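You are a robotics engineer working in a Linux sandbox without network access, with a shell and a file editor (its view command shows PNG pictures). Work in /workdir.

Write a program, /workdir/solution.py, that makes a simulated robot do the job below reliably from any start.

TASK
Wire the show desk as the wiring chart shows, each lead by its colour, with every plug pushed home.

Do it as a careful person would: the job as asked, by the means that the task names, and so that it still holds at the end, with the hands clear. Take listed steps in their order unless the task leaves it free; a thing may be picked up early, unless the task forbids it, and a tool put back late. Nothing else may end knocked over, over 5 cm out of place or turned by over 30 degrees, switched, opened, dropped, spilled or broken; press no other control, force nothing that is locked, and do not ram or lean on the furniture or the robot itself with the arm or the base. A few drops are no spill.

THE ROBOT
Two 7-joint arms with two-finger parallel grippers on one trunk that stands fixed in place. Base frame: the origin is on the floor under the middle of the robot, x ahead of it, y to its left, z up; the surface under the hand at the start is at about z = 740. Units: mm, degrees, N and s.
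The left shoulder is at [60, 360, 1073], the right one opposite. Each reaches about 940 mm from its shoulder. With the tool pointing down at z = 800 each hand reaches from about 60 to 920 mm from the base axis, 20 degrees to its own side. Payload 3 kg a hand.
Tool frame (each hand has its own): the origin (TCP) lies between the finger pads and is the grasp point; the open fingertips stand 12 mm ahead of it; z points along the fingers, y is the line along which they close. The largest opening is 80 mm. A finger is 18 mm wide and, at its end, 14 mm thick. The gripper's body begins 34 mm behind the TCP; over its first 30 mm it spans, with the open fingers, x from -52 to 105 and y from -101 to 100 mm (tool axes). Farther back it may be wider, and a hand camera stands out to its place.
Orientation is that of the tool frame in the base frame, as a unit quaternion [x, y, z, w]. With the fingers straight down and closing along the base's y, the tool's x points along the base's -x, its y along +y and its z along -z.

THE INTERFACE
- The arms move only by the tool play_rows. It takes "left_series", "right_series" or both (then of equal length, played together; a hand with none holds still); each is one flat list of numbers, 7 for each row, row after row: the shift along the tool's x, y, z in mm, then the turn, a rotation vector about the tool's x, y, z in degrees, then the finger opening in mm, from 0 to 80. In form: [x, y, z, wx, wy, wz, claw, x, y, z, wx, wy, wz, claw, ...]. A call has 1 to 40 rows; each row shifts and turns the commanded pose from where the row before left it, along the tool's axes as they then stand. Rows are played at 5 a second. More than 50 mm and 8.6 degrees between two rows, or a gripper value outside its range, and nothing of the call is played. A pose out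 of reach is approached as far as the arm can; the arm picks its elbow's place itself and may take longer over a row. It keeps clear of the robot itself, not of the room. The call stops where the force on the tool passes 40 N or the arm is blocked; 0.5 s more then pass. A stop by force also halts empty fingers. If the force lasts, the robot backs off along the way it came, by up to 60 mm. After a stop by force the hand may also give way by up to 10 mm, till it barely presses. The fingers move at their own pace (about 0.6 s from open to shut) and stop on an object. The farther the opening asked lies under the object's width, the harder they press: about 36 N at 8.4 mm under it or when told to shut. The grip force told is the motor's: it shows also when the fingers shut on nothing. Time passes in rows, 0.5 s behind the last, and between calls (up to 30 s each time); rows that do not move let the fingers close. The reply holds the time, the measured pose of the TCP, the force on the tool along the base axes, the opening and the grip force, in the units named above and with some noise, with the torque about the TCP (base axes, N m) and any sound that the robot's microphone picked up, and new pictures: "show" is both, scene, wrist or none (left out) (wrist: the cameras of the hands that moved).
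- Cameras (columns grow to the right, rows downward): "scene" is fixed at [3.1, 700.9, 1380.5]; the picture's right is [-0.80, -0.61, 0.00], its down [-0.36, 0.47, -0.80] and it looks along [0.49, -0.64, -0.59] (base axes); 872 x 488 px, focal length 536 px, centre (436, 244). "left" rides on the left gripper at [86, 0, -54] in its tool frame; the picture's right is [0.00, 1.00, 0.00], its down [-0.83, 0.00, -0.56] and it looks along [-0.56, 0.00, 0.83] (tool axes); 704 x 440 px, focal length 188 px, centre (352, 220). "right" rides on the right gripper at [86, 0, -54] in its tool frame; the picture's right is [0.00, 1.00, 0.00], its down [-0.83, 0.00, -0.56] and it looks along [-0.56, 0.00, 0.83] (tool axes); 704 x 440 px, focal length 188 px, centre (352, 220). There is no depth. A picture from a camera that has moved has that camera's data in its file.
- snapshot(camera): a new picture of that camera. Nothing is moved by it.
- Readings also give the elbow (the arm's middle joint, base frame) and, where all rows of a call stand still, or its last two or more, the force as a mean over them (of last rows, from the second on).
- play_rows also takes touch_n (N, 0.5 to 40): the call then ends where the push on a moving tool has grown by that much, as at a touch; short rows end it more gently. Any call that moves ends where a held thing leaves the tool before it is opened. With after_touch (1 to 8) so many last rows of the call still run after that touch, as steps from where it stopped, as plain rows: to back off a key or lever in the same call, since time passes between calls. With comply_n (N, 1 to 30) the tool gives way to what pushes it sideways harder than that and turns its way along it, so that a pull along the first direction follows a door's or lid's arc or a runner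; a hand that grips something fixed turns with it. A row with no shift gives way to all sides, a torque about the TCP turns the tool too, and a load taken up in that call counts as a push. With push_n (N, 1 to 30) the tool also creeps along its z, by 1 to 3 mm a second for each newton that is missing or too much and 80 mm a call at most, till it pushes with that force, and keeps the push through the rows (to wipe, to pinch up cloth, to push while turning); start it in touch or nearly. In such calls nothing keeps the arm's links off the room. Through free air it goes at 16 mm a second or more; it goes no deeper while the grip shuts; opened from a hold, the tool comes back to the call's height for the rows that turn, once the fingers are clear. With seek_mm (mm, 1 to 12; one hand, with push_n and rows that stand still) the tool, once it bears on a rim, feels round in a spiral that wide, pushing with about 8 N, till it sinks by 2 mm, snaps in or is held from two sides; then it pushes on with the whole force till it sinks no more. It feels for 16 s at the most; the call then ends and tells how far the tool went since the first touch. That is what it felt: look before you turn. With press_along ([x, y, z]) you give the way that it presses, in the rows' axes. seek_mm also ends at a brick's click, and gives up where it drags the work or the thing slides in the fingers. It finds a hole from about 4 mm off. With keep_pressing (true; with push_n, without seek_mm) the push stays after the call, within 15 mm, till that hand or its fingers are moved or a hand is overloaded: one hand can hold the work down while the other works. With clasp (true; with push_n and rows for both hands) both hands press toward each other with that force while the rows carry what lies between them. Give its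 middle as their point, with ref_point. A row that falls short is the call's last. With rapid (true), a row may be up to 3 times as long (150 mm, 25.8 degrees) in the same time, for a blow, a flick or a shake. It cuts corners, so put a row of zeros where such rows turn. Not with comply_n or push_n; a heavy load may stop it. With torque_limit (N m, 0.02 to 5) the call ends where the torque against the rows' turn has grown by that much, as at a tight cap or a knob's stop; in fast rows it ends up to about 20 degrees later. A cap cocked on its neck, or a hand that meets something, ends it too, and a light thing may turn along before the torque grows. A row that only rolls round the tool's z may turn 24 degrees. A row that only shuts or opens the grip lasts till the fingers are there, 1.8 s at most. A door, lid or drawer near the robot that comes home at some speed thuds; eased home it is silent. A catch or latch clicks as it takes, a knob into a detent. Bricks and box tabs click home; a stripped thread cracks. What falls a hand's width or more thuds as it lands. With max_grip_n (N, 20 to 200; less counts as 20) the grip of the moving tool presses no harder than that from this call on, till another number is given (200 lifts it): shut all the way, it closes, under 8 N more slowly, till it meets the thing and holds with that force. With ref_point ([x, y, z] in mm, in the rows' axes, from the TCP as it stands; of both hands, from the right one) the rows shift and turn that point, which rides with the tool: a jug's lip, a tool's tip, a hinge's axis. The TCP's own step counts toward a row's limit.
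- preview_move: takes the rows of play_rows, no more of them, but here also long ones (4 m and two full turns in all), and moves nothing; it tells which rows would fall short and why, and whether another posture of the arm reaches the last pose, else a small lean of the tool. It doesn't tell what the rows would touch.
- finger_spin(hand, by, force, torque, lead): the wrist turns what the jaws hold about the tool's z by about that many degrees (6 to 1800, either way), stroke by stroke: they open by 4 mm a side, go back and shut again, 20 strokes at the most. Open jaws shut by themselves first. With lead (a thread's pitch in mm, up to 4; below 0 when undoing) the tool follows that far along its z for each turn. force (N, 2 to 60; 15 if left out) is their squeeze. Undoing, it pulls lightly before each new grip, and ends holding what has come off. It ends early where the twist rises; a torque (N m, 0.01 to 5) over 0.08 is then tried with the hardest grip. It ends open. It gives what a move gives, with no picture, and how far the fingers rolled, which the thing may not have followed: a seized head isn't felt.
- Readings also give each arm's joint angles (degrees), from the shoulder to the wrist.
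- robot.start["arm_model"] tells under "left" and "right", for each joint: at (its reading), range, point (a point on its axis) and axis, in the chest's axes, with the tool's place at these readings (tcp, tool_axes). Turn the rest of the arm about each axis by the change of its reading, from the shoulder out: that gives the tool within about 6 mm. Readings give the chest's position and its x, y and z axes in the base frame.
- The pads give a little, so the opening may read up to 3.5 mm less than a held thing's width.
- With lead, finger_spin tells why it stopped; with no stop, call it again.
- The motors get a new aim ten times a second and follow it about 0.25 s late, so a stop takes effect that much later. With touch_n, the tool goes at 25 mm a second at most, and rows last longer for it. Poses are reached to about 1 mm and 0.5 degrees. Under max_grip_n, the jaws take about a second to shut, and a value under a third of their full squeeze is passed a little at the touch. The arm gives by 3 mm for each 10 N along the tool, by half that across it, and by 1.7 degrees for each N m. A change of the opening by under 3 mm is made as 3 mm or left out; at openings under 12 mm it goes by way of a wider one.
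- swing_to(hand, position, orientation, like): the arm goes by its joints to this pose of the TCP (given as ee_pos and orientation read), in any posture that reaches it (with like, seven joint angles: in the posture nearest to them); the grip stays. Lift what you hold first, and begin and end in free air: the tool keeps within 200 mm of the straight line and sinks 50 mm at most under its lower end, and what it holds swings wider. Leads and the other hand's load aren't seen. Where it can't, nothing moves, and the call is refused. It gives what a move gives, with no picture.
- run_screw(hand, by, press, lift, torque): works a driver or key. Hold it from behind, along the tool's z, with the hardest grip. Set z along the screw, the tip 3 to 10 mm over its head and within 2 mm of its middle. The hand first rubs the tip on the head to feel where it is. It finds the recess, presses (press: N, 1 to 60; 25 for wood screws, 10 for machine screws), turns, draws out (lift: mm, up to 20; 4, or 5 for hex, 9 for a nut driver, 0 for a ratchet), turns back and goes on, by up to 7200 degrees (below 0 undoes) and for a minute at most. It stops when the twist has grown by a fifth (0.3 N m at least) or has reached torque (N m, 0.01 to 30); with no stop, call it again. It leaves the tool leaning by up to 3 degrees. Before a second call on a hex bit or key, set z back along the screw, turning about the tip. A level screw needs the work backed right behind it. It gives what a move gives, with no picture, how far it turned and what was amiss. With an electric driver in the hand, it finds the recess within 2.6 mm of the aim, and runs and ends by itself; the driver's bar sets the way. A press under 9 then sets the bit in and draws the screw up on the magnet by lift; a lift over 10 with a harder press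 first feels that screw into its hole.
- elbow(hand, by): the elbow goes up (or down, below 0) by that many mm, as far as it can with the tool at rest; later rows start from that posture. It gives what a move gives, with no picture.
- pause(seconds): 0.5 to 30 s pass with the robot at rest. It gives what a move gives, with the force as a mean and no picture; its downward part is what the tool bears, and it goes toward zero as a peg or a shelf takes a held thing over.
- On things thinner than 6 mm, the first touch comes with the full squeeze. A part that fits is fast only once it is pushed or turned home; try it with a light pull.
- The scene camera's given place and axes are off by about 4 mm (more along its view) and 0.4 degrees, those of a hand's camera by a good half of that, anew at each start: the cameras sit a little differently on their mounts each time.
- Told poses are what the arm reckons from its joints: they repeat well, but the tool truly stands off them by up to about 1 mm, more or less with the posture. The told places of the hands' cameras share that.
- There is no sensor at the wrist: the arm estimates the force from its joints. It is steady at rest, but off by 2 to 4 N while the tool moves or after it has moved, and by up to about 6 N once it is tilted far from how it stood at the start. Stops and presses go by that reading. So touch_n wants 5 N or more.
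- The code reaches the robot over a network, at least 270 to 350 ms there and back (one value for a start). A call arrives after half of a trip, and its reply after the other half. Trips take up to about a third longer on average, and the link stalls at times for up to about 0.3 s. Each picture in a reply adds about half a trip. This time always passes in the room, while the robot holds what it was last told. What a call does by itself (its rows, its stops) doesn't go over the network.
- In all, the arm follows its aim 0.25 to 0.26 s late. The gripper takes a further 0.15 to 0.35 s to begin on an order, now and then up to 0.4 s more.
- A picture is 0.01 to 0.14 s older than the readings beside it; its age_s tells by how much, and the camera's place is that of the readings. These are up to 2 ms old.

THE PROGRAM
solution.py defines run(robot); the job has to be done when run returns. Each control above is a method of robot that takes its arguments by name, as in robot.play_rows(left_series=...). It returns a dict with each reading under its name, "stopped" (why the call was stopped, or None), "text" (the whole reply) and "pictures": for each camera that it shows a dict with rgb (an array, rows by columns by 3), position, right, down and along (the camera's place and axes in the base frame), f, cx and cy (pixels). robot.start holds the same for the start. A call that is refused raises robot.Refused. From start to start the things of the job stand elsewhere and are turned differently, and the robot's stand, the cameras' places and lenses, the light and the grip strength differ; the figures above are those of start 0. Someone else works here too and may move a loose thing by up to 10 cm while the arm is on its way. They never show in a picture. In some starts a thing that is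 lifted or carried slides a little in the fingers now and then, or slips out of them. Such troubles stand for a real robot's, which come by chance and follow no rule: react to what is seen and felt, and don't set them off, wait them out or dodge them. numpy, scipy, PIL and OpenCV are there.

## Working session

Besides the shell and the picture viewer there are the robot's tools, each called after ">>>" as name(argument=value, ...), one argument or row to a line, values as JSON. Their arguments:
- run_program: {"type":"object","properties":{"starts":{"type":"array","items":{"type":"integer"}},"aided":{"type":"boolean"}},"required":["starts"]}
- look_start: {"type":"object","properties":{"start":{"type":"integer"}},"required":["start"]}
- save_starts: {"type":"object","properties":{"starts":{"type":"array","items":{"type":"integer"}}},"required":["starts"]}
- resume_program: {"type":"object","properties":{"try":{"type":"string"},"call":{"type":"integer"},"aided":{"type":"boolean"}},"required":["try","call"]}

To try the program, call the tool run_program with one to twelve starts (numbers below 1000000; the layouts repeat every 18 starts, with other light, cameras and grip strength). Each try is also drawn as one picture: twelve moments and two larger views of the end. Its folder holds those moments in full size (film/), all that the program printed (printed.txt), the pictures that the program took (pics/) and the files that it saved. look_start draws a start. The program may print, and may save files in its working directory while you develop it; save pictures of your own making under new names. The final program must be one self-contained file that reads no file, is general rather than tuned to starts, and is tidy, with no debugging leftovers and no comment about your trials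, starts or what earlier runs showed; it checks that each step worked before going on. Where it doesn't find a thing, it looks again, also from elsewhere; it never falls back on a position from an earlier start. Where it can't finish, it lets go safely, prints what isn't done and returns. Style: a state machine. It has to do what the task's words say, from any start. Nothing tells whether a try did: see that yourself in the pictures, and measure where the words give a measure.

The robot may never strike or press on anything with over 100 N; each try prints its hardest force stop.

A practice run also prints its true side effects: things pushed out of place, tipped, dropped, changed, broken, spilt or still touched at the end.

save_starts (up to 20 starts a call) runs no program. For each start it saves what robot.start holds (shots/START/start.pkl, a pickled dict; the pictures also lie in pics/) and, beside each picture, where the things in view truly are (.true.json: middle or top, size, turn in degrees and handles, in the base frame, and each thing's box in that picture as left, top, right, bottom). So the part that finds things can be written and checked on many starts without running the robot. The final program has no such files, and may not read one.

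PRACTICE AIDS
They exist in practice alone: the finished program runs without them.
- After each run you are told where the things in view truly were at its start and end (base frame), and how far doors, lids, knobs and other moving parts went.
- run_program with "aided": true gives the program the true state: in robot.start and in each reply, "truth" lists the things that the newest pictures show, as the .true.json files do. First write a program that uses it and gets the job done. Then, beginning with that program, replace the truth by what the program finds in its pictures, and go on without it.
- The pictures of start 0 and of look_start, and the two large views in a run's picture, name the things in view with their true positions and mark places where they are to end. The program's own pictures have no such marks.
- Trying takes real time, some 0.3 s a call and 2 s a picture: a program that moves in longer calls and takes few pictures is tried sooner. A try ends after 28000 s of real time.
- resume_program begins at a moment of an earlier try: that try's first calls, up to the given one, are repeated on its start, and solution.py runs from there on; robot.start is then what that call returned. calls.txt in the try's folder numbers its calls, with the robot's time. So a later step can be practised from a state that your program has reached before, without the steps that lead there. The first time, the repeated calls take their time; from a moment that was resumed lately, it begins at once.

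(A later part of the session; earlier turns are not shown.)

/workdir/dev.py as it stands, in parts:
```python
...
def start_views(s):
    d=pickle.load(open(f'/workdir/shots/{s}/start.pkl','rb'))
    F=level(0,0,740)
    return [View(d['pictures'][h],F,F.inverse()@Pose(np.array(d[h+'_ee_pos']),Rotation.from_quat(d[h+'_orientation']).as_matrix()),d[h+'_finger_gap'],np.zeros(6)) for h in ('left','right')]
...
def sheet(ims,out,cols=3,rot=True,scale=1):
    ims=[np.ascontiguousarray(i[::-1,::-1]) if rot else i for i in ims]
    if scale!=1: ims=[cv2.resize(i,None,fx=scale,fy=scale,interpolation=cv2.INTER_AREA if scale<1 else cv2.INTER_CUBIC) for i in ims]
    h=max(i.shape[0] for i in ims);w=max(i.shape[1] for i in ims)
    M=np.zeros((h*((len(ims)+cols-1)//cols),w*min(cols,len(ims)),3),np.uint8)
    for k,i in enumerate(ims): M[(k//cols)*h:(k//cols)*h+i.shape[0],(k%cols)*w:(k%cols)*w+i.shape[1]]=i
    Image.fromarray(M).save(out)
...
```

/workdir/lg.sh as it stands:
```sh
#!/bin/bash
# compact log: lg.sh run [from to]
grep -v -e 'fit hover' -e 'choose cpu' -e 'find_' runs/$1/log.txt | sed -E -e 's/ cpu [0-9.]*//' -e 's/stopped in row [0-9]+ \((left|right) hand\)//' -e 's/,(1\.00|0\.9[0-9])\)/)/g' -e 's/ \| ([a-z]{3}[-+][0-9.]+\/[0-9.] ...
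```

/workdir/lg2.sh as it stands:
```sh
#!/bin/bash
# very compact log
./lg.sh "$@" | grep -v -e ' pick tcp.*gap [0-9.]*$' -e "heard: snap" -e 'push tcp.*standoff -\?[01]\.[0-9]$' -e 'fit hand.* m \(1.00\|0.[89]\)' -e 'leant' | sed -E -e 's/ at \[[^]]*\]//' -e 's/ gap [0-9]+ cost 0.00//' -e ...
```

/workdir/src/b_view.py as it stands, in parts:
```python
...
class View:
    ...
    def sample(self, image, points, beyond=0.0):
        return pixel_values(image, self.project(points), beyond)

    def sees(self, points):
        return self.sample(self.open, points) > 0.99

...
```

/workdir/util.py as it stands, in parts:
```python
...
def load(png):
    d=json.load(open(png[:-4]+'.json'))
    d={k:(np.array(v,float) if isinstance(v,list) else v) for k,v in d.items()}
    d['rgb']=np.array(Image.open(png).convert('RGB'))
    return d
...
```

```bash
cd /workdir && ./lg2.sh 007_start7 | head -90; ls runs/007_start7
```

```text
51.6 v16 Om(-79,-146,6.4,-18) Od(-97,-203,6.1,-18) Km(-47,-7,7.2,-16) Kd(-63,-65,6.9,-15) Bm(-89,-264,6.2,-28) Bd(-116,-318,5.6,-27)
63.4 v19 Ym(-134,169,7.6,-17) Yd(-111,220,7.1,-13) Gm(-109,320,7.1,20) Gd(-133,375,6.8,24) Rm(-139,96,8.7,-14) Rd(-141,141,8.9,25)
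63.4 > Rd try1 ASIDE [-70. 61.3 7.5] yaw 43 gap 31 cost 0.40 | Ym:X Rd:0.4
 ! short 73.8 [-147.3 138. 59.5] [45.2 0.1]
82.0 v23 Ym(-134,169,7.3,-18) Yd(-111,220,7.1,-14) Gm(-109,320,7.6,19) Gd(-133,374,7.3,23) Rm(-138,96,8.4,-15) Rd(-141,141,9.2,25)
82.0 > Rd try2 ASIDE [-70. 61.4 7.5] yaw 17 gap 14 cost 0.55 TUG to [-248.3 143.3 21.3] | Ym:X Rd:0.4 -> tug
 ! 93.5 [-203.2 111.9 17. ] F [-1.4, 0.8, 3.1] gap 14.4 [": TOUCH
98.6 tug tcp [-248.7 143.4 16.7] yaw -13.5 tilt 8.1 gap 2.7
108.2 v26 Ym(-134,169,7.7,-17,0.89) Yd(-111,221,7.4,-14) Gm(-109,320,7.9,19) Gd(-133,374,7.6,23) Rm(-183,123,8.8,-23,0.87) Rd(-156,144,9.9,12)
108.2 > Rd try3 ASIDE [-135. 64.1 7.5] yaw 30 gap 31 cost 0.40 | Ym:X Rm:X Rd:0.4
123.2 lift -> lay_down
 ! 128.1 [-137.9 64.6 28.2] F [-1.8, 1.3, 0.4] gap 14.1 [": TOUCH
128.1 lay_down tcp [-137.9 64.6 28.2] yaw 0.4 tilt 7.6 gap 14.1
138.5 v30 Ym(-136,202,6.7,3) Yd(-110,221,7.1,-14,0.89) Gm(-108,320,7.1,20) Gd(-133,375,6.9,23) Rm(-148,47,8.4,-9,0.84) Rd(-139,65,9.3,-0,0.81)
138.5 > Ym try1 yaw 15 gap 34 cost 0.60 | Ym:0.6 Yd:X Rm:X Rd:X
173.4 v35 Yd(-84,236,7.0,-11) Gm(-106,317,7.5,39) Gd(-134,374,7.2,32) Rm(-148,47,8.4,-9,0.83) Rd(-139,65,9.5,0,0.80)
173.4 > Rm try1 | Rm:X Rd:X
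173.4 > Gd try1 yaw 32 | Rm:X Rd:X
209.3 v40 Yd(-35,257,7.3,4) Gm(-66,328,8.3,59) Rm(-148,47,8.7,-9,0.84) Rd(-139,65,9.9,0,0.80)
209.3 > Gm try1 yaw 51 gap 14 cost 0.41 TUG to [-176.5 257.4 21.3] | Gm:X Rm:X Rd:X -> tug
224.2 tug tcp [-176.4 257.5 16.6] yaw 21.9 tilt 8.2 gap 2.7
233.8 v43 Yd(-71,264,7.2,5) Gm(-115,275,8.0,29) Rm(-148,47,8.7,-8,0.84) Rd(-139,65,9.8,-0,0.81)
233.8 > Yd try1 yaw 5 | Gm:0.3 Rm:X Rd:X
269.4 v48 Gm(-113,432,10.2,96) Rm(-148,47,9.1,-8,0.84) Rd(-139,65,10.3,0,0.80)
269.4 > Gm try2 yaw -264 | Rm:X Rd:X
 ! short 278.2 [-111.7 430.9 55.6] [39.6 0.7]
289.2 v52 Gm(-113,432,10.2,96) Rm(-148,47,8.9,-9,0.83) Rd(-139,65,10.0,-0,0.81)
301.9 v55 Om(-79,-146,6.3,-17) Od(-97,-203,6.1,-18) Km(-47,-8,7.3,-16) Kd(-63,-65,7.1,-15) Bm(-89,-265,6.2,-28) Bd(-116,-318,5.6,-28)
301.9 > Od try1 yaw -18 | Rm:X Rd:X
336.9 v60 Om(-78,-146,6.5,-21) Km(-47,-7,7.3,-16) Kd(-63,-65,7.1,-15) Bm(-89,-264,6.5,-28) Bd(-116,-318,5.9,-27)
336.9 > Km try1 yaw -16 | Rm:X Rd:X Om:X
 fit hand [0. 0.2 0.1] [-0. -0.7 -0.4] m 0.45 v 64
352.2 carry -> lay_down
357.7 lay_down tcp [-73.3 -6.9 15.1] yaw -0.2 tilt 7.8 gap 11.7
367.3 v65 Om(-78,-146,6.4,-21,0.89) Km(-70,-7,7.2,-1) Kd(-67,-65,7.1,-6) Bm(-89,-264,6.7,-27) Bd(-116,-318,6.1,-28)
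367.3 > Bd try1 yaw -28 | Rm:X Rd:X Om:X
403.2 v70 Om(-77,-146,6.2,-21,0.88) Km(-70,-7,7.2,-1) Kd(-67,-65,7.1,-6) Bm(-84,-265,6.5,3)
403.2 > Km try2 yaw -1 | Rm:X Rd:X Om:X
 fit hand [-0. 0.3 -0.6] [-0. 1.5 -0.5] m 0.61 v 74
428.8 push tcp [ -9.8 -13.6 39.6] yaw 0.0 tilt 5.2 gap 11.7 standoff -6.3
438.6 v75 Om(-77,-146,6.3,-21) Kd(-65,-67,6.9,-0) Bm(-84,-265,6.3,4)
450.6 v78 Gm(-113,432,10.2,95) Rm(-148,47,8.3,-8,0.84) Rd(-139,65,9.9,-0,0.82)
450.6 > Gm try3 yaw 3 gap 14 cost 1.34 TUG to [-137.2 273.3 21.3] | Rm:X Rd:X Om:X -> tug
461.3 tug tcp [-57.4 349. 14.6] yaw 3.4 tilt 7.8 gap 0.0
471.8 v81 Gm(-113,432,9.9,95) Rm(-148,47,8.2,-8,0.81) Rd(-139,65,9.7,-0,0.79)
471.8 > Gm try4 yaw -265 | Rm:X Rd:X Om:X
 ! short 480.7 [-112.7 430.4 54.6] [38.2 0.8]
490.1 v85 Gm(-113,432,9.9,96) Rm(-148,47,8.3,-9,0.83) Rd(-139,65,9.8,0,0.81)
490.1 > Rm try2 yaw -1 gap 14 cost 1.02 TUG to [-254. 88.3 21.3] | Rm:X Rd:X Om:X -> tug
 ! 498.7 [-231. 61.5 17. ] F [0.1, 1.4, 1.9] gap 14.7 [": TOUCH
503.1 tug tcp [-254.1 87.7 16.5] yaw -13.5 tilt 7.9 gap 3.0
513.9 v88 Gm(-113,432,10.3,96) Rm(-154,79,10.7,11,0.87) Rd? -> survey
521.7 v91 Gm(-113,432,10.2,96) Rm(-154,79,10.6,10,0.89) Rd? -> survey
529.7 v94 Gm(-112,433,9.8,96) Rm(-175,60,8.0,-24,0.78) Rd(-154,79,10.0,12)
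529.7 > Gm try5 yaw 4 gap 14 cost 1.18 TUG to [-166. 288. 21.3] | Rm:X Rd:0.7 Om:X -> tug
 ! 540.7 [-78.5 347.7 21.9] F [3.5, 0.5, 0.6] gap 3.0 [": TOUCH
540.7 tug tcp [-78.5 347.7 21.9] yaw -0.5 tilt 8.4 gap 3.0
 ! short 550.9 [-48.3 68.5 159.3] [3.7 0.6]
550.9 v97 Gm(-109,433,10.0,92) Rm(-154,79,10.4,11,0.87) Rd? -> survey
558.6 v100 Gm(-108,432,10.3,92) Rm(-154,79,10.5,10,0.88) Rd? -> survey
567.0 v103 Gm(-109,433,10.4,93) Rm(-175,60,8.5,-24,0.78) Rd(-154,79,10.1,12)
567.0 > Gm try6 yaw -267 | Rm:X Rd:0.7 Om:X
 ! short 576.6 [-108. 430.8 46.7] [29.8 0.9]
586.2 v107 Gm(-109,433,9.6,92) Rm(-154,79,10.4,11,0.87) Rd? -> survey
594.1 v110 Gm(-109,432,10.3,92) Rm(-154,79,10.7,10,0.88) Rd? -> survey
602.5 v113 Gm(-109,433,10.2,92) Rm(-154,79,10.1,12) Rd?
602.5 > Gm try7 yaw -16 gap 14 cost 0.94 TUG to [-191.2 303.6 21.3] | Rm:0.1 Om:X -> tug
 ! 614.8 [-91.8 344.2 22. ] F [5.5, 0.3, 0.0] gap 3.3 [": TOUCH
614.8 tug tcp [-91.8 344.2 22. ] yaw -20.1 tilt 8.3 gap 3.3
626.3 v116 Gm(-105,432,9.9,90) Rm(-154,79,10.6,12,0.88) Rd? -> survey
634.2 v119 Gm(-105,432,9.9,90) Rm(-154,79,10.8,11,0.89) Rd? -> survey
642.6 v122 Gm(-105,432,10.3,90) Rm(-154,79,10.5,12) Rd?
642.6 > Gm try8 yaw 72 tilt 12 gap 32 cost 0.35 | Gm:0.3 Rm:0.1 Om:X
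 ! short 652.4 [-104.4 429.6 28.6] [11.9 0.5]
661.6 v126 Gm(-105,432,10.0,90) Rm(-154,79,10.6,11,0.87) Rd? -> survey
669.2 v129 Gm(-105,432,10.0,89) Rm(-154,79,10.7,11) Rd? -> survey
677.6 v132 Gm(-105,432,10.1,89) Rm(-154,79,10.6,12) Rd?
677.6 > Rm try3 yaw 18 gap 26 cost 0.20 | Rm:0.2 Om:X
 ! 685.6 [-154.4 78.6 22.1] F [-0.3, 1.7, 0.6] gap 26.1 [": TOUCH
693.6 v136 Gm(-105,432,10.0,90) Rm(-156,79,10.6,12,0.86) Rd? -> survey
701.4 v139 Gm(-105,432,10.1,90) Rm(-156,79,10.7,11,0.86) Rd? -> survey
709.5 v142 Gm(-105,432,10.1,90) Rm(-156,79,10.3,12) Rd?
720.5 v145 Om(-77,-146,6.3,-22) Kd(-65,-67,7.1,-0) Bm(-85,-265,6.3,3)
720.5 > Om try1 yaw -22 gap 14 cost 0.14 TUG to [-193.7 -129.1 21.3] | Rm:0.2 Om:X -> tug
734.8 tug tcp [-193.2 -130.5 15.3] yaw -4.7 tilt 8.2 gap 2.7
745.5 v148 Om(-141,-90,6.3,47) Kd(-65,-67,6.9,-1) Bm(-85,-265,6.3,3)
745.5 > Bm try1 yaw 3 | Rm:0.2
780.4 v153 Om(-140,-89,6.1,48) Kd(-65,-67,6.8,-1)
780.4 > Om try2 yaw 48 | Rm:0.2 Kd:X
816.0 v158 Kd(-65,-67,7.4,-0)
calls.txt
film
film.png
log.txt
pics
printed.txt
solution.py
views.jsonl
```

View /workdir/start0/pics/000_scene.png

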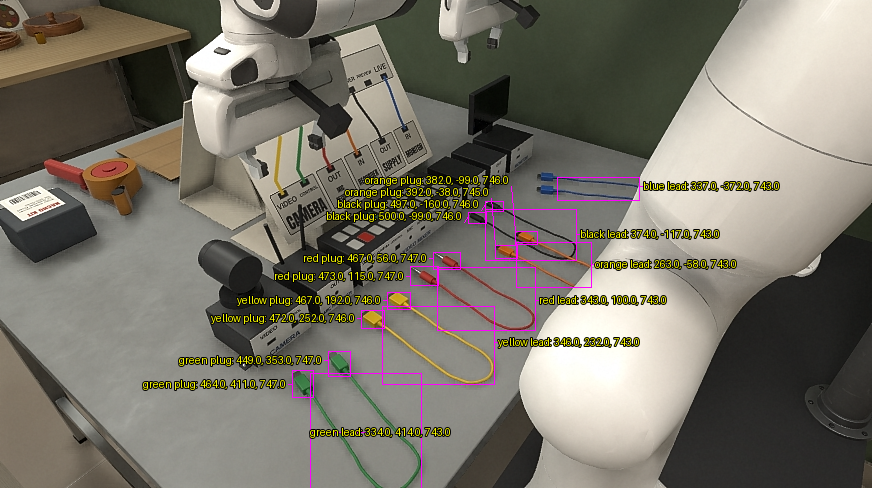

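```bash
cd /workdir && cat lay.py; ls v | head -50; ls; python3 -c "
import pickle
d=pickle.load(open('layouts.pkl','rb')); print(type(d)); print(d[0] if not isinstance(d,dict) else list(d.items())[0])"
```

```text
from dev import *
L={}
for s in range(18):
    T={}
    for f in glob.glob(f'shots/{s}/pics/*.true.json'):
        d=json.load(open(f))
        for t in (d if isinstance(d,list) else d.get('things',d)):
            T[(t['name'],tuple(t.get('centre',t.get('top',[]))))]=t
    if s==0: print(sorted({k[0] for k in T}))
    V=start_views(s); desk=find_row(V)
    out=[]
    for (n,_),t in T.items():
        if n.endswith('plug'):
            p=true_plug(t); q=desk.into(p.pose.p); out.append((p.colour,q[0],q[1],wrap(p.pose.yaw)))
    for c in COLOURS:
        if sum(o[0]==c for o in out)<2:
            v=V[1] if c in('blue','black','orange') else V[0]
            for p in find_plugs(v,paint_view(v,v.open),desk,c)[:2]:
                q=desk.into(p.pose.p)
                if all(o[0]!=c or np.hypot(o[1]-q[0],o[2]-q[1])>20 for o in out): out.append((c,q[0],q[1],wrap(p.pose.yaw)))
    out.sort(key=lambda o:-o[2]); L[s]=(desk.p.tolist(),out)
    print(s,desk.p[:2],' '.join(f"{'K' if c=='black' else c[0].upper()}({-x:.0f},{y:.0f},{a:.0f})" for c,x,y,a in out))
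pickle.dump(L,open('layouts.pkl','wb'))
a.png
b.png
scenes0.png
scenes1.png
scenes2.png
__pycache__
build.sh
cm.py
dbg_job.py
dbg_log.py
dev.py
exp_elbow.py
kin.py
lay.py
layouts.pkl
lg.sh
lg2.sh
lib0.py
mont.py
old
pics
runs
shots
solution.py
src
start0
sv.py
t1.py
t2.py
t3.py
t4.py
t_blk.py
t_m.py
t_tl.py
t_tr.py
util.py
v
<class 'dict'>
(0, ([544.0, 4.0, 0.0], [('green', np.float64(-81.44888873943358), np.float64(407.38822856765375), np.float64(-15.0)), ('green', np.float64(-96.44888873943358), np.float64(349.38822856765375), np.float64(-15.0)), ('yellow', np.float64(-71.50190265095415), np.float64(247.95642212862617), np.float64(-5.0)), ('yellow', np.float64(-76.50190265095415), np.float64(187.95642212862617), np.float64(-5.0)), ('red', np.float64(-80.92546151641324), np.float64(112.21869343405147), np.float64(-7.0)), ('red', np.float64(-86.92546151641324), np.float64(53.218693434051474), np.float64(-7.0)), ('orange', np.float64(-151.5012179748701), np.float64(-42.03487823687206), np.float64(-4.0)), ('black', np.float64(-44.0), np.float64(-103.0), np.float64(-7.0)), ('orange', np.float64(-161.50273905231586), np.float64(-103.05226423163383), np.float64(-6.0)), ('black', np.float64(-47.0), np.float64(-164.0), np.float64(-6.0)), ('blue', np.float64(-107.32310501836304), np.float64(-292.7199421590124), np.float64(27.218034164421027)), ('blue', np.float64(-80.00471625179239), np.float64(-346.22147681953936), np.float64(27.779699776742603))]))
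```

```bash
cd /workdir && cat > t_lay.py <<'E'
from dev import *
L=pickle.load(open('layouts.pkl','rb'))
ims=[]
for s in range(18):
    V=start_views(s); d=L[s][0]
    print(s,d[:2],' '.join(f"{'K' if c=='black' else c[0].upper()}({-x:.0f},{y:.0f},{a:.0f})" for c,x,y,a in L[s][1]))
    xs=np.arange(30,-400,-1.6);ys=np.arange(520,-520,-1.6)
    P=np.stack(np.broadcast_arrays(xs[:,None]+d[0],ys+d[1],2.),-1)
    best=np.zeros(P.shape[:2]+(3,),np.float32);bd=np.full(P.shape[:2],1e9)
    for v in V:
        dd=np.hypot(*(P-v.camera.p)[...,:2].transpose(2,0,1))+1e4*~v.sees(P); k=dd<bd
        best[k]=v.sample(v.rgb,P)[k]; bd[k]=dd[k]
    im=np.ascontiguousarray(np.clip(best*1.15,0,255).astype(np.uint8)); cv2.putText(im,str(s),(3,16),0,.6,(255,0,255),2); ims.append(im)
sheet(ims,'v/a.png',3,rot=False)
E
python3 t_lay.py
```

```text
0 [544.0, 4.0] G(81,407,-15) G(96,349,-15) Y(72,248,-5) Y(77,188,-5) R(81,112,-7) R(87,53,-7) O(152,-42,-4) K(44,-103,-7) O(162,-103,-6) K(47,-164,-6) B(107,-293,27) B(80,-346,28)
1 [594.0, -48.0] G(105,358,11) G(110,301,8) Y(86,257,-7) Y(81,198,-3) R(101,100,25) R(76,46,25) K(87,-22,28) K(62,-77,26) O(147,-97,-12) O(173,-154,-9) B(45,-255,-31) B(77,-305,-33)
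2 [596.0, -42.0] G(164,348,10) G(153,289,10) Y(73,221,8) Y(64,162,8) R(116,117,7) R(115,56,2) K(88,0,-13) K(101,-59,-14) O(182,-112,31) O(149,-163,34) B(74,-236,-31) B(106,-287,-30)
3 [546.8941763158775, -46.46245701400112] G(127,352,-19) G(148,296,-19) Y(65,248,-11) Y(78,189,-11) R(108,126,-14) R(123,68,-13) K(76,25,6) K(71,-35,6) O(95,-111,14) O(81,-169,14) B(125,-280,32) B(91,-330,33)
4 [696.0, -96.0] G(95,403,4) G(91,343,4) Y(39,209,-29) Y(68,157,-29) R(66,94,-25) R(92,39,-25) K(76,-52,8) K(67,-112,8) O(159,-148,25) O(133,-203,25) B(105,-314,27) B(78,-367,26)
5 [596.0, -44.0] G(50,411,0) G(50,351,0) Y(156,231,20) Y(138,175,15) R(125,101,-15) R(139,56,-15) K(97,0,-19) K(117,-57,-19) O(98,-124,-18) O(117,-181,-18) B(57,-284,-7) B(65,-344,-8)
6 [648.0, 56.0] G(96,365,-17) G(114,307,-17) Y(59,259,-3) Y(62,199,-3) R(65,99,0) R(65,39,0) K(111,-49,26) K(88,-105,26) O(144,-154,4) O(134,-215,9) B(64,-316,-6) B(70,-376,-5)
7 [596.0, 2.0] G(135,374,23) G(110,319,20) Y(113,221,-13) Y(136,169,-17) R(125,150,-155) R(120,91,166) K(49,-8,-16) K(64,-66,-16) O(80,-147,-18) O(99,-204,-18) B(93,-268,-28)
8 [598.0, -92.0] G(111,373,-27) G(138,319,-27) Y(97,214,-3) Y(100,154,-3) R(113,97,8) R(105,38,8) K(46,-37,2) O(153,-47,-4) K(44,-98,2) O(157,-107,-4) B(98,-235,-14) B(112,-293,-15)
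9 [644.0, 54.0] G(127,329,-5) G(133,269,-5) Y(127,228,5) Y(122,168,5) R(70,94,-1) R(71,34,0) K(49,-50,-10) O(137,-103,-2) K(59,-109,-10) O(139,-163,-2) B(95,-294,-4) B(99,-354,-5)
10 [696.0, 4.0] G(102,391,12) G(85,332,16) Y(101,256,-34) Y(135,206,-34) R(122,136,9) R(113,77,9) O(150,-35,4) K(50,-58,-33) O(146,-95,4) K(83,-108,-33) B(57,-161,12) B(45,-221,12)
11 [546.0, 0.0] G(79,396,5) G(73,337,5) Y(105,216,-30) Y(135,164,-30) R(88,86,-1) R(89,25,-1) K(136,-22,24) K(132,-62,22) O(64,-153,-17) O(83,-209,-19)
12 [694.0, -94.0] G(135,325,-2) G(137,265,-2) Y(167,197,10) Y(157,138,10) R(63,111,-3) R(66,50,-2) K(128,9,4) K(124,-51,4) O(181,-123,21) O(159,-179,20) B(157,-277,-14) B(199,-323,-13)
13 [598.0, -138.0] G(158,368,33) G(120,323,34) Y(95,240,-19) Y(113,181,-13) R(95,111,-8) R(103,51,-8) K(71,-18,-22) K(93,-74,-22) O(92,-138,22) O(69,-193,22) B(159,-253,-23) B(185,-304,-26)
14 [646.0, -138.0] G(99,339,5) G(94,280,5) Y(85,224,37) Y(48,176,39) R(96,113,-1) R(102,54,-8) K(105,-13,4) K(101,-73,4) O(93,-174,-3) O(96,-233,-3) B(179,-250,-34) B(212,-301,-35)
15 [644.0, -96.0] G(127,350,-9) G(136,290,-9) Y(117,219,25) Y(91,165,26) R(82,120,1) R(82,60,0) K(54,-35,-20) K(75,-92,-20) O(102,-153,2) O(100,-213,2) B(182,-238,23) B(159,-293,22)
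16 [694.0, -42.0] G(142,360,18) G(123,303,18) Y(64,230,21) Y(43,174,21) R(88,120,9) R(78,61,9) K(72,19,11) K(60,-40,11) O(106,-147,-19) O(126,-204,-18) B(97,-286,-26) B(124,-340,-26)
17 [546.0, -46.0] G(80,373,18) G(66,314,17) Y(131,196,-33) R(76,149,4) Y(163,146,-33) R(72,88,4) K(75,-21,2) K(73,-81,2) O(61,-166,-20) O(82,-222,-20) B(91,-306,13) B(77,-365,13)
```

View /workdir/v/a.png

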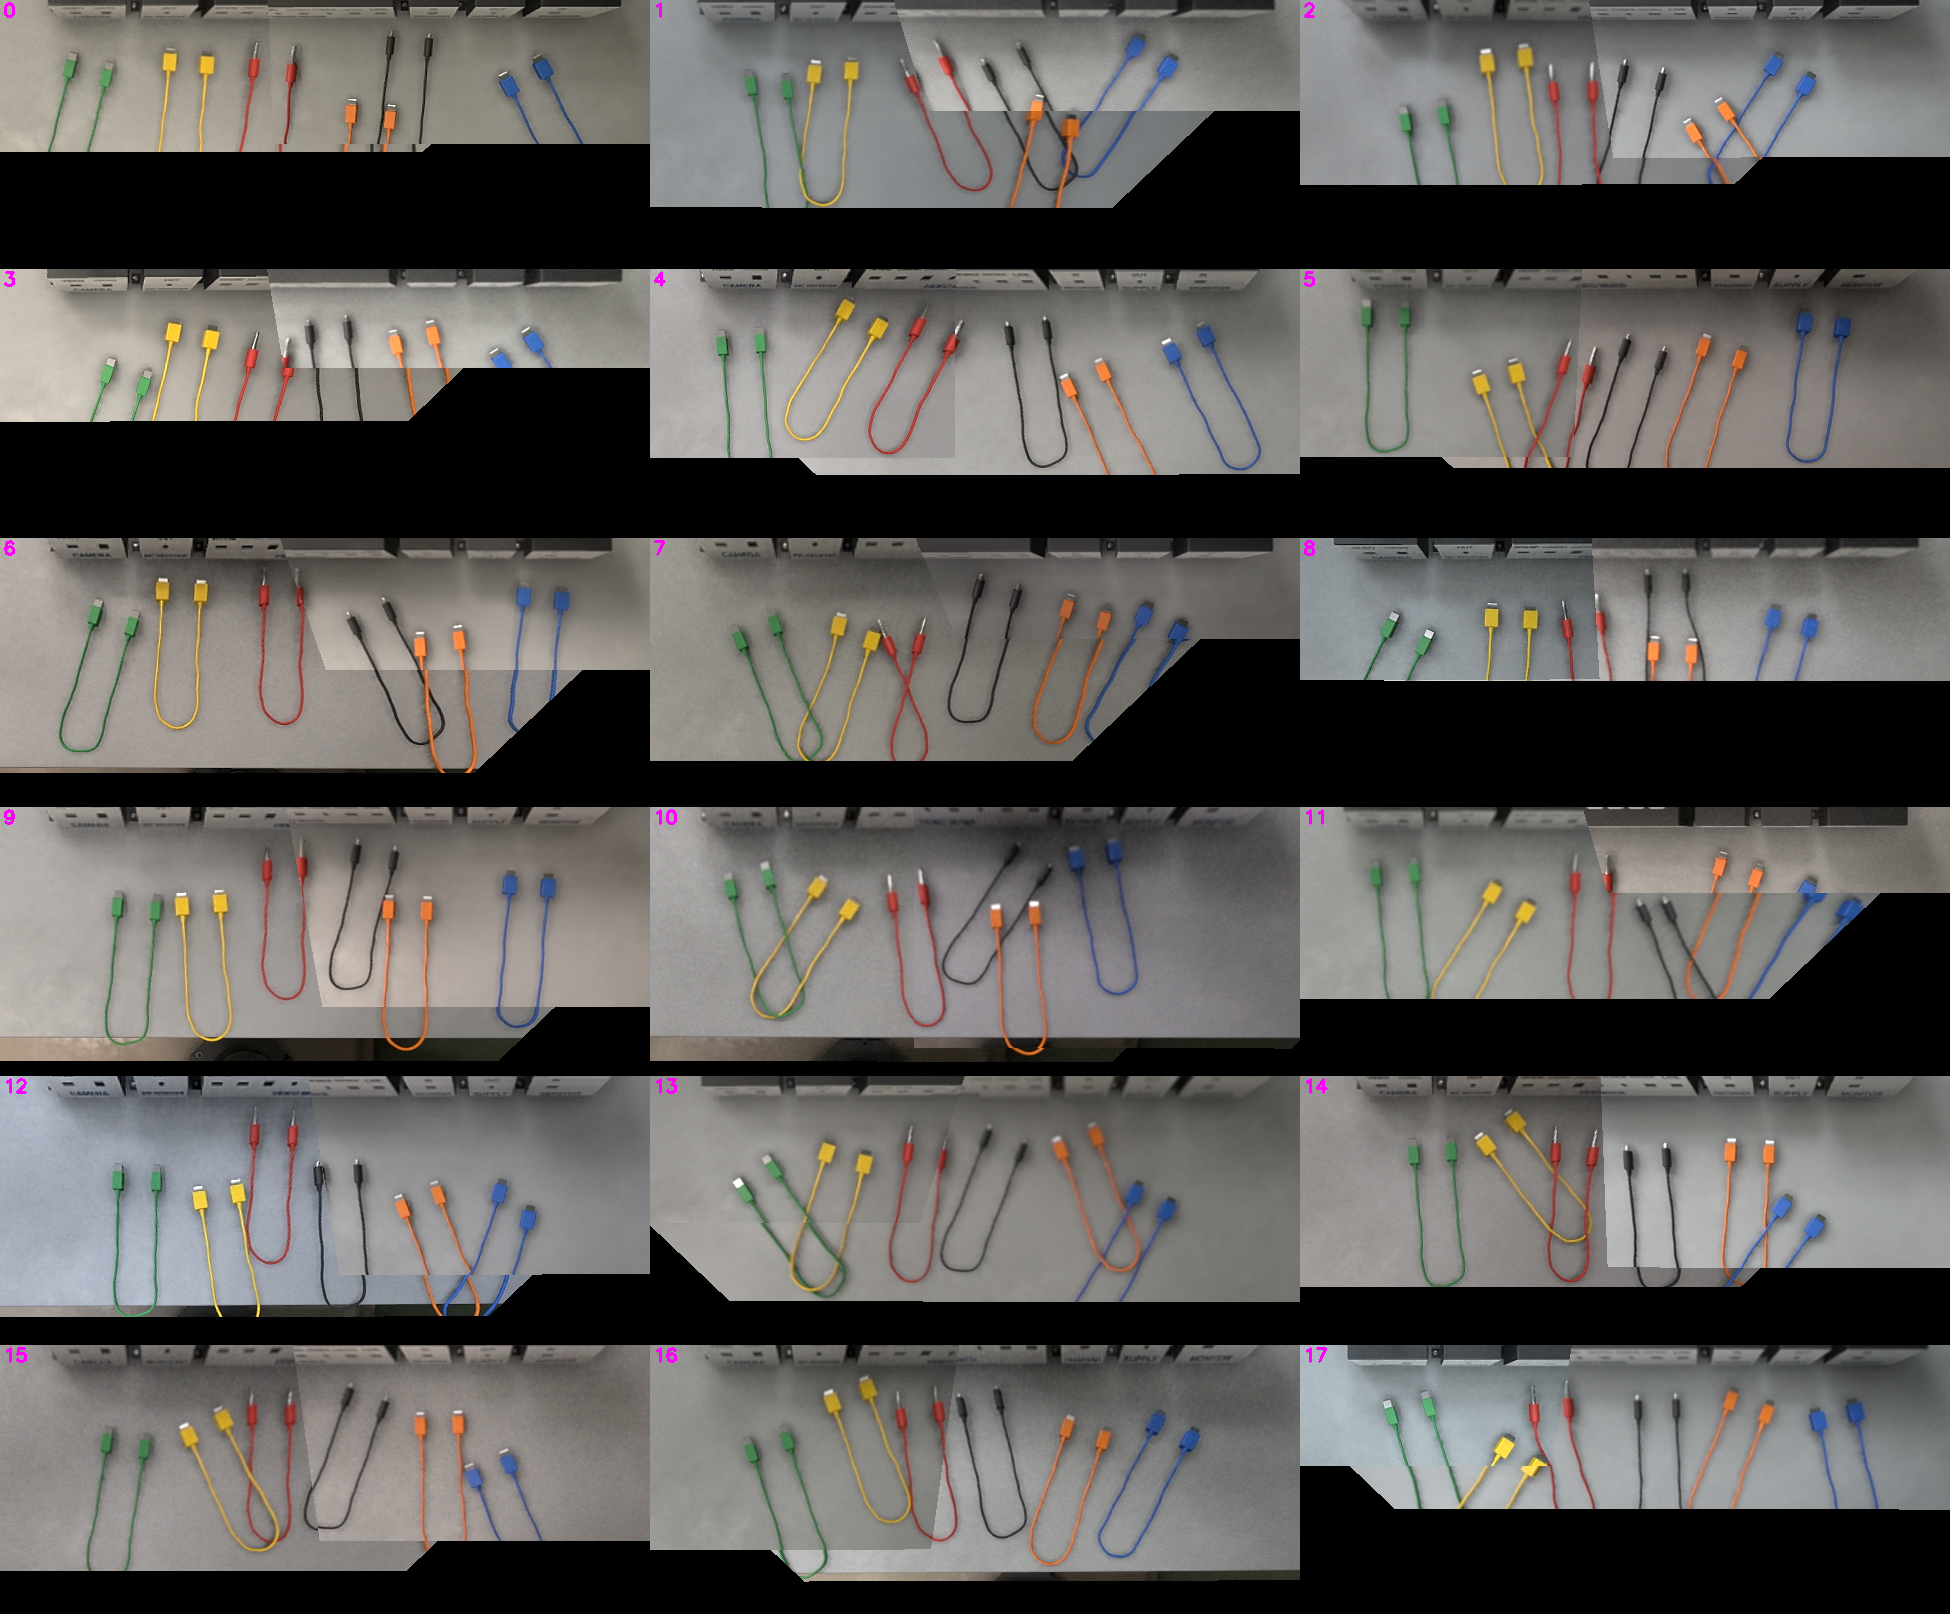

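```bash
cd /workdir && cat > t_drag.py <<'E'
import re,glob,sys,numpy as np
SY=dict(Yd=392,Gd=347,Rd=256,Ym=136,Gm=98,Rm=60,Om=22,Km=-16,Bm=-92,Od=-169,Kd=-259,Bd=-349)
rows=[];oth=[]
for f in sorted(sum([glob.glob(f'runs/{p}*/log.txt') for p in sys.argv[1:]],[])):
    st={};mv=None
    for l in open(f):
        m=re.match(r'\S+ choose (\w\w) try',l)
        if m: mv=m.group(1) if 'TUG' not in l and 'ASIDE' not in l else None
        if ' survey ' in l and '-> choose' in l:
            new={}
            for n,a in re.findall(r'([A-Z][md])(=|\([^)]*\)|\?)',l.split('|')[0]):
                new[n]=a if a in '=?' else np.array([float(x) for x in a[1:-1].split(',')])
            if mv and mv in new and isinstance(new[mv],str) and new[mv]=='=' and not isinstance(st.get(mv,'='),str):
                p=mv[0]+('m' if mv[1]=='d' else 'd'); a=st[mv]; sg=np.sign(SY[mv]-SY[p])
                if not isinstance(st[p],str) and not isinstance(new[p],str):
                    b,c=st[p],new[p]
                    rows.append((f[5:-8],mv,-14-a[0],(SY[mv]-a[1])*sg,a[3]*sg,b[0]-a[0],c[0]-b[0],(c[1]-b[1])*sg,b[3]*sg,c[3]*sg))
                for n in new:
                    if n[0]!=mv[0] and not isinstance(new[n],str) and not isinstance(st.get(n,'='),str):
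                        d=new[n]-st[n]
                        if np.hypot(d[0],d[1])>12 or abs(d[3])>12: oth.append((f[5:-8],mv,'2nd' if isinstance(st[p],str) else '1st',n,'half' if isinstance(st[n[0]+('m' if n[1]=='d' else 'd')],str) else 'free',st[n][[0,1,3]].round(),d[[0,1,3]].round()))
            st.update(new); mv=None
print('run end | fwd out yaw0 | stagger | dx dy | yaw before after')
for r in sorted(rows,key=lambda r:r[3]): print(r[0][2:],r[1],'%4.0f %4.0f %4.0f | %4.0f | %4.0f %4.0f | %4.0f %4.0f'%r[2:])
for o in oth: print(*o)
E
python3 t_drag.py 007 006_start14 004_start1
```

```text
run end | fwd out yaw0 | stagger | dx dy | yaw before after
6_start14 Od   80  -65    3 |    3 |   44  -11 |    3   17
7_start0 Gd   68  -61  -13 |  -15 |   37  -12 |  -13   26
7_start4 Gd   81  -56    4 |    5 |   27  -13 |    4   14
7_start6 Od  115  -47   -9 |  -11 |   15  -15 |   -4   -7
7_start4 Od  117  -35  -26 |  -26 |    9  -12 |  -25  -18
7_start7 Od   83  -34   18 |   18 |    1   -0 |   17   21
7_start5 Rm  123  -28   31 |   11 |   77  -49 |   -5  -42
7_start6 Bd   52  -28    5 |    5 |    1   -0 |    5    7
7_start7 Gd  120  -27   32 |   28 |   40   11 |   39   59
7_start8 Rm   88  -24   -7 |   -8 |   38  -29 |   -7  -16
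7_start8 Gd   95  -24  -27 |  -27 |   31  -39 |  -27  -26
7_start6 Rm   47  -21    0 |    0 |    9   -6 |    0    5
7_start6 Gd   79  -18  -16 |  -18 |    2   -3 |  -17   -4
7_start2 Km   73  -16  -13 |  -12 |   13  -13 |  -14   -8
7_start4 Bd   60  -16  -26 |  -27 |    1   -2 |  -26   -7
7_start1 Rm   62  -15  -24 |  -25 |   34  -26 |  -24  -12
7_start5 Km   81  -15  -22 |  -20 |   14  -18 |  -19  -17
7_start5 Od  101  -12   19 |   19 |    1   -0 |   18   15
7_start1 Gd   91  -10   11 |   -6 |   18  -15 |    8   17
7_start7 Km   56   -9   -1 |    3 |    2   -2 |   -6   -0
6_start14 Kd    4   -8    2 |  -77 |    0   -0 |  -44  -44
7_start0 Rm   74   -7    7 |    7 |   16   -9 |    7   -4
6_start14 Rm   86   -5    8 |    6 |   23  -21 |    1   -8
7_start2 Rm   99   -4   -1 |  -20 |   55  -39 |    4  -21
7_start3 Gd  118   -2  -19 |  -19 |    3   -4 |  -19  -29
7_start2 Gd  147   -1   11 |   10 |   18  -24 |    9  -43
7_start3 Od   62   -1  -14 |  -15 |    0   -0 |  -14  -12
7_start0 Gd    0    0    0 |  -64 |    0    0 |    7    8
7_start0 Rm    0   -0    0 |    0 |    0   -0 |    0   -0
7_start0 Bd   69    4  -27 |  -27 |    0   -1 |  -27  -19
7_start1 Km   87    5    2 |   40 |   11   -2 |   29   20
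7_start3 Rm  108    5   14 |   14 |   29  -21 |   14  -21
7_start2 Od  133    6  -34 |  -34 |    4  -17 |  -30  -56
7_start5 Bd   51    6    8 |    7 |    0    1 |    7    7
7_start8 Ym   83   17    3 |    3 |    4   -1 |    3  -16
7_start3 Bd   73   21  -34 |  -33 |   -1   -0 |  -33  -29
7_start4 Ym   52   21   30 |   29 |    0   -0 |   29   23
7_start8 Km   29   21    2 |    3 |    0    0 |    1    2
7_start7 Bd  102   31   28 |   27 |    5    1 |   27   -3
7_start6 Km   93   34   26 |   23 |    8    1 |   26   -7
7_start4 Km   60   38    9 |    8 |    4   -1 |    7   -8
7_start5 Ym  122   39  -15 |  -18 |    3   -4 |  -19  -26
6_start14 Bd  194   44   34 |   31 |   26  -15 |   31  -51
7_start1 Bd   65   46   31 |   32 |    1    2 |   32    4
7_start8 Od  139   63    3 |    3 |   11   -9 |    3  -43
7_start0 Om  139   64   -3 |  -10 |    6   -9 |   -5  -51
7_start7 Ym  122   66   -3 |   26 |   26  -15 |   14   11
7_start0 Kd   34   95    6 |    3 |    0   -1 |    7    8
7_start1 Om  133  119  -13 |  -26 |    2   -7 |  -11  -41
7_start6 Yd   41  133   -3 |   -3 |    2    3 |   -2  -29
7_start1 Yd   66  137   -8 |    0 |   -1    3 |   -3  -29
7_start8 Bm   83  143  -15 |  -15 |    2    0 |  -14  -33
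7_start0 Yd   57  144   -5 |   -5 |    1    2 |   -5  -35
7_start2 Bm   60  145  -32 |  -32 |    1    1 |  -29  -41
7_start3 Yd   53  147  -11 |  -12 |    2    2 |  -12  -37
7_start4 Rd   51  162  -25 |  -25 |    0    4 |  -25  -47
6_start14 Yd   69  169   38 |   37 |   23   -2 |   40   19
7_start2 Yd   55  171    8 |    8 |   -1   11 |    8  -40
6_start14 Gm   79  181   -5 |   -5 |    4    2 |   -5  -49
7_start3 Kd   54  223   -6 |  -27 |    1    8 |   -0  -56
7_start5 Gm   33  253    2 |    0 |   -1   11 |   -0  -57
006_start14 Yd 1st Rd half [-70. 134.   9.] [ 10.  12. -22.]
007_start0 Ym 2nd Gm half [-67. 303.  10.] [43. -9. 21.]
007_start0 Kd 1st Od half [-157. -112.  -51.] [ -3. -21. -16.]
007_start0 Od 2nd Km half [ -45. -103.   -8.] [ 3.  1. 33.]
007_start1 Yd 1st Gm half [-93. 285.  17.] [ 64.  43. -53.]
007_start1 Km 1st Od half [-189. -141.  -64.] [  4.   7. -17.]
007_start3 Yd 1st Gm half [-148.  289.  -29.] [  1. -10. -14.]
007_start5 Ym 1st Rm free [-137.   56.  -15.] [  0. -24. -16.]
007_start5 Ym 1st Rd free [-123.  101.  -15.] [ -3. -28.  20.]
007_start5 Rm 1st Yd half [-151.  234.   26.] [ 8. 11. 34.]
007_start5 Gd 2nd Yd half [-191.  328.   47.] [29. 17. 12.]
007_start5 Yd 2nd Rd half [-111.   98.   59.] [ 48.  18. -56.]
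007_start6 Km 1st Om half [-125. -140.    7.] [18. 16. 13.]
007_start7 Ym 1st Gm free [-108.  320.   20.] [ 2. -3. 19.]
007_start7 Gd 1st Yd half [-84. 236. -11.] [49. 21. 15.]
007_start7 Yd 2nd Gm half [-115.  275.   29.] [  2. 157.  67.]
007_start8 Od 1st Kd half [-40. -97.   2.] [23.  0. 41.]
007_start8 Bm 1st Om half [-139.  -37.   43.] [20. 27.  7.]
007_start8 Bd 2nd Kd half [-17. -97.  44.] [ -1. -10. 129.]
007_start8 Om 2nd Kd half [-17. -97.  44.] [-146.  -44.  -59.]
```

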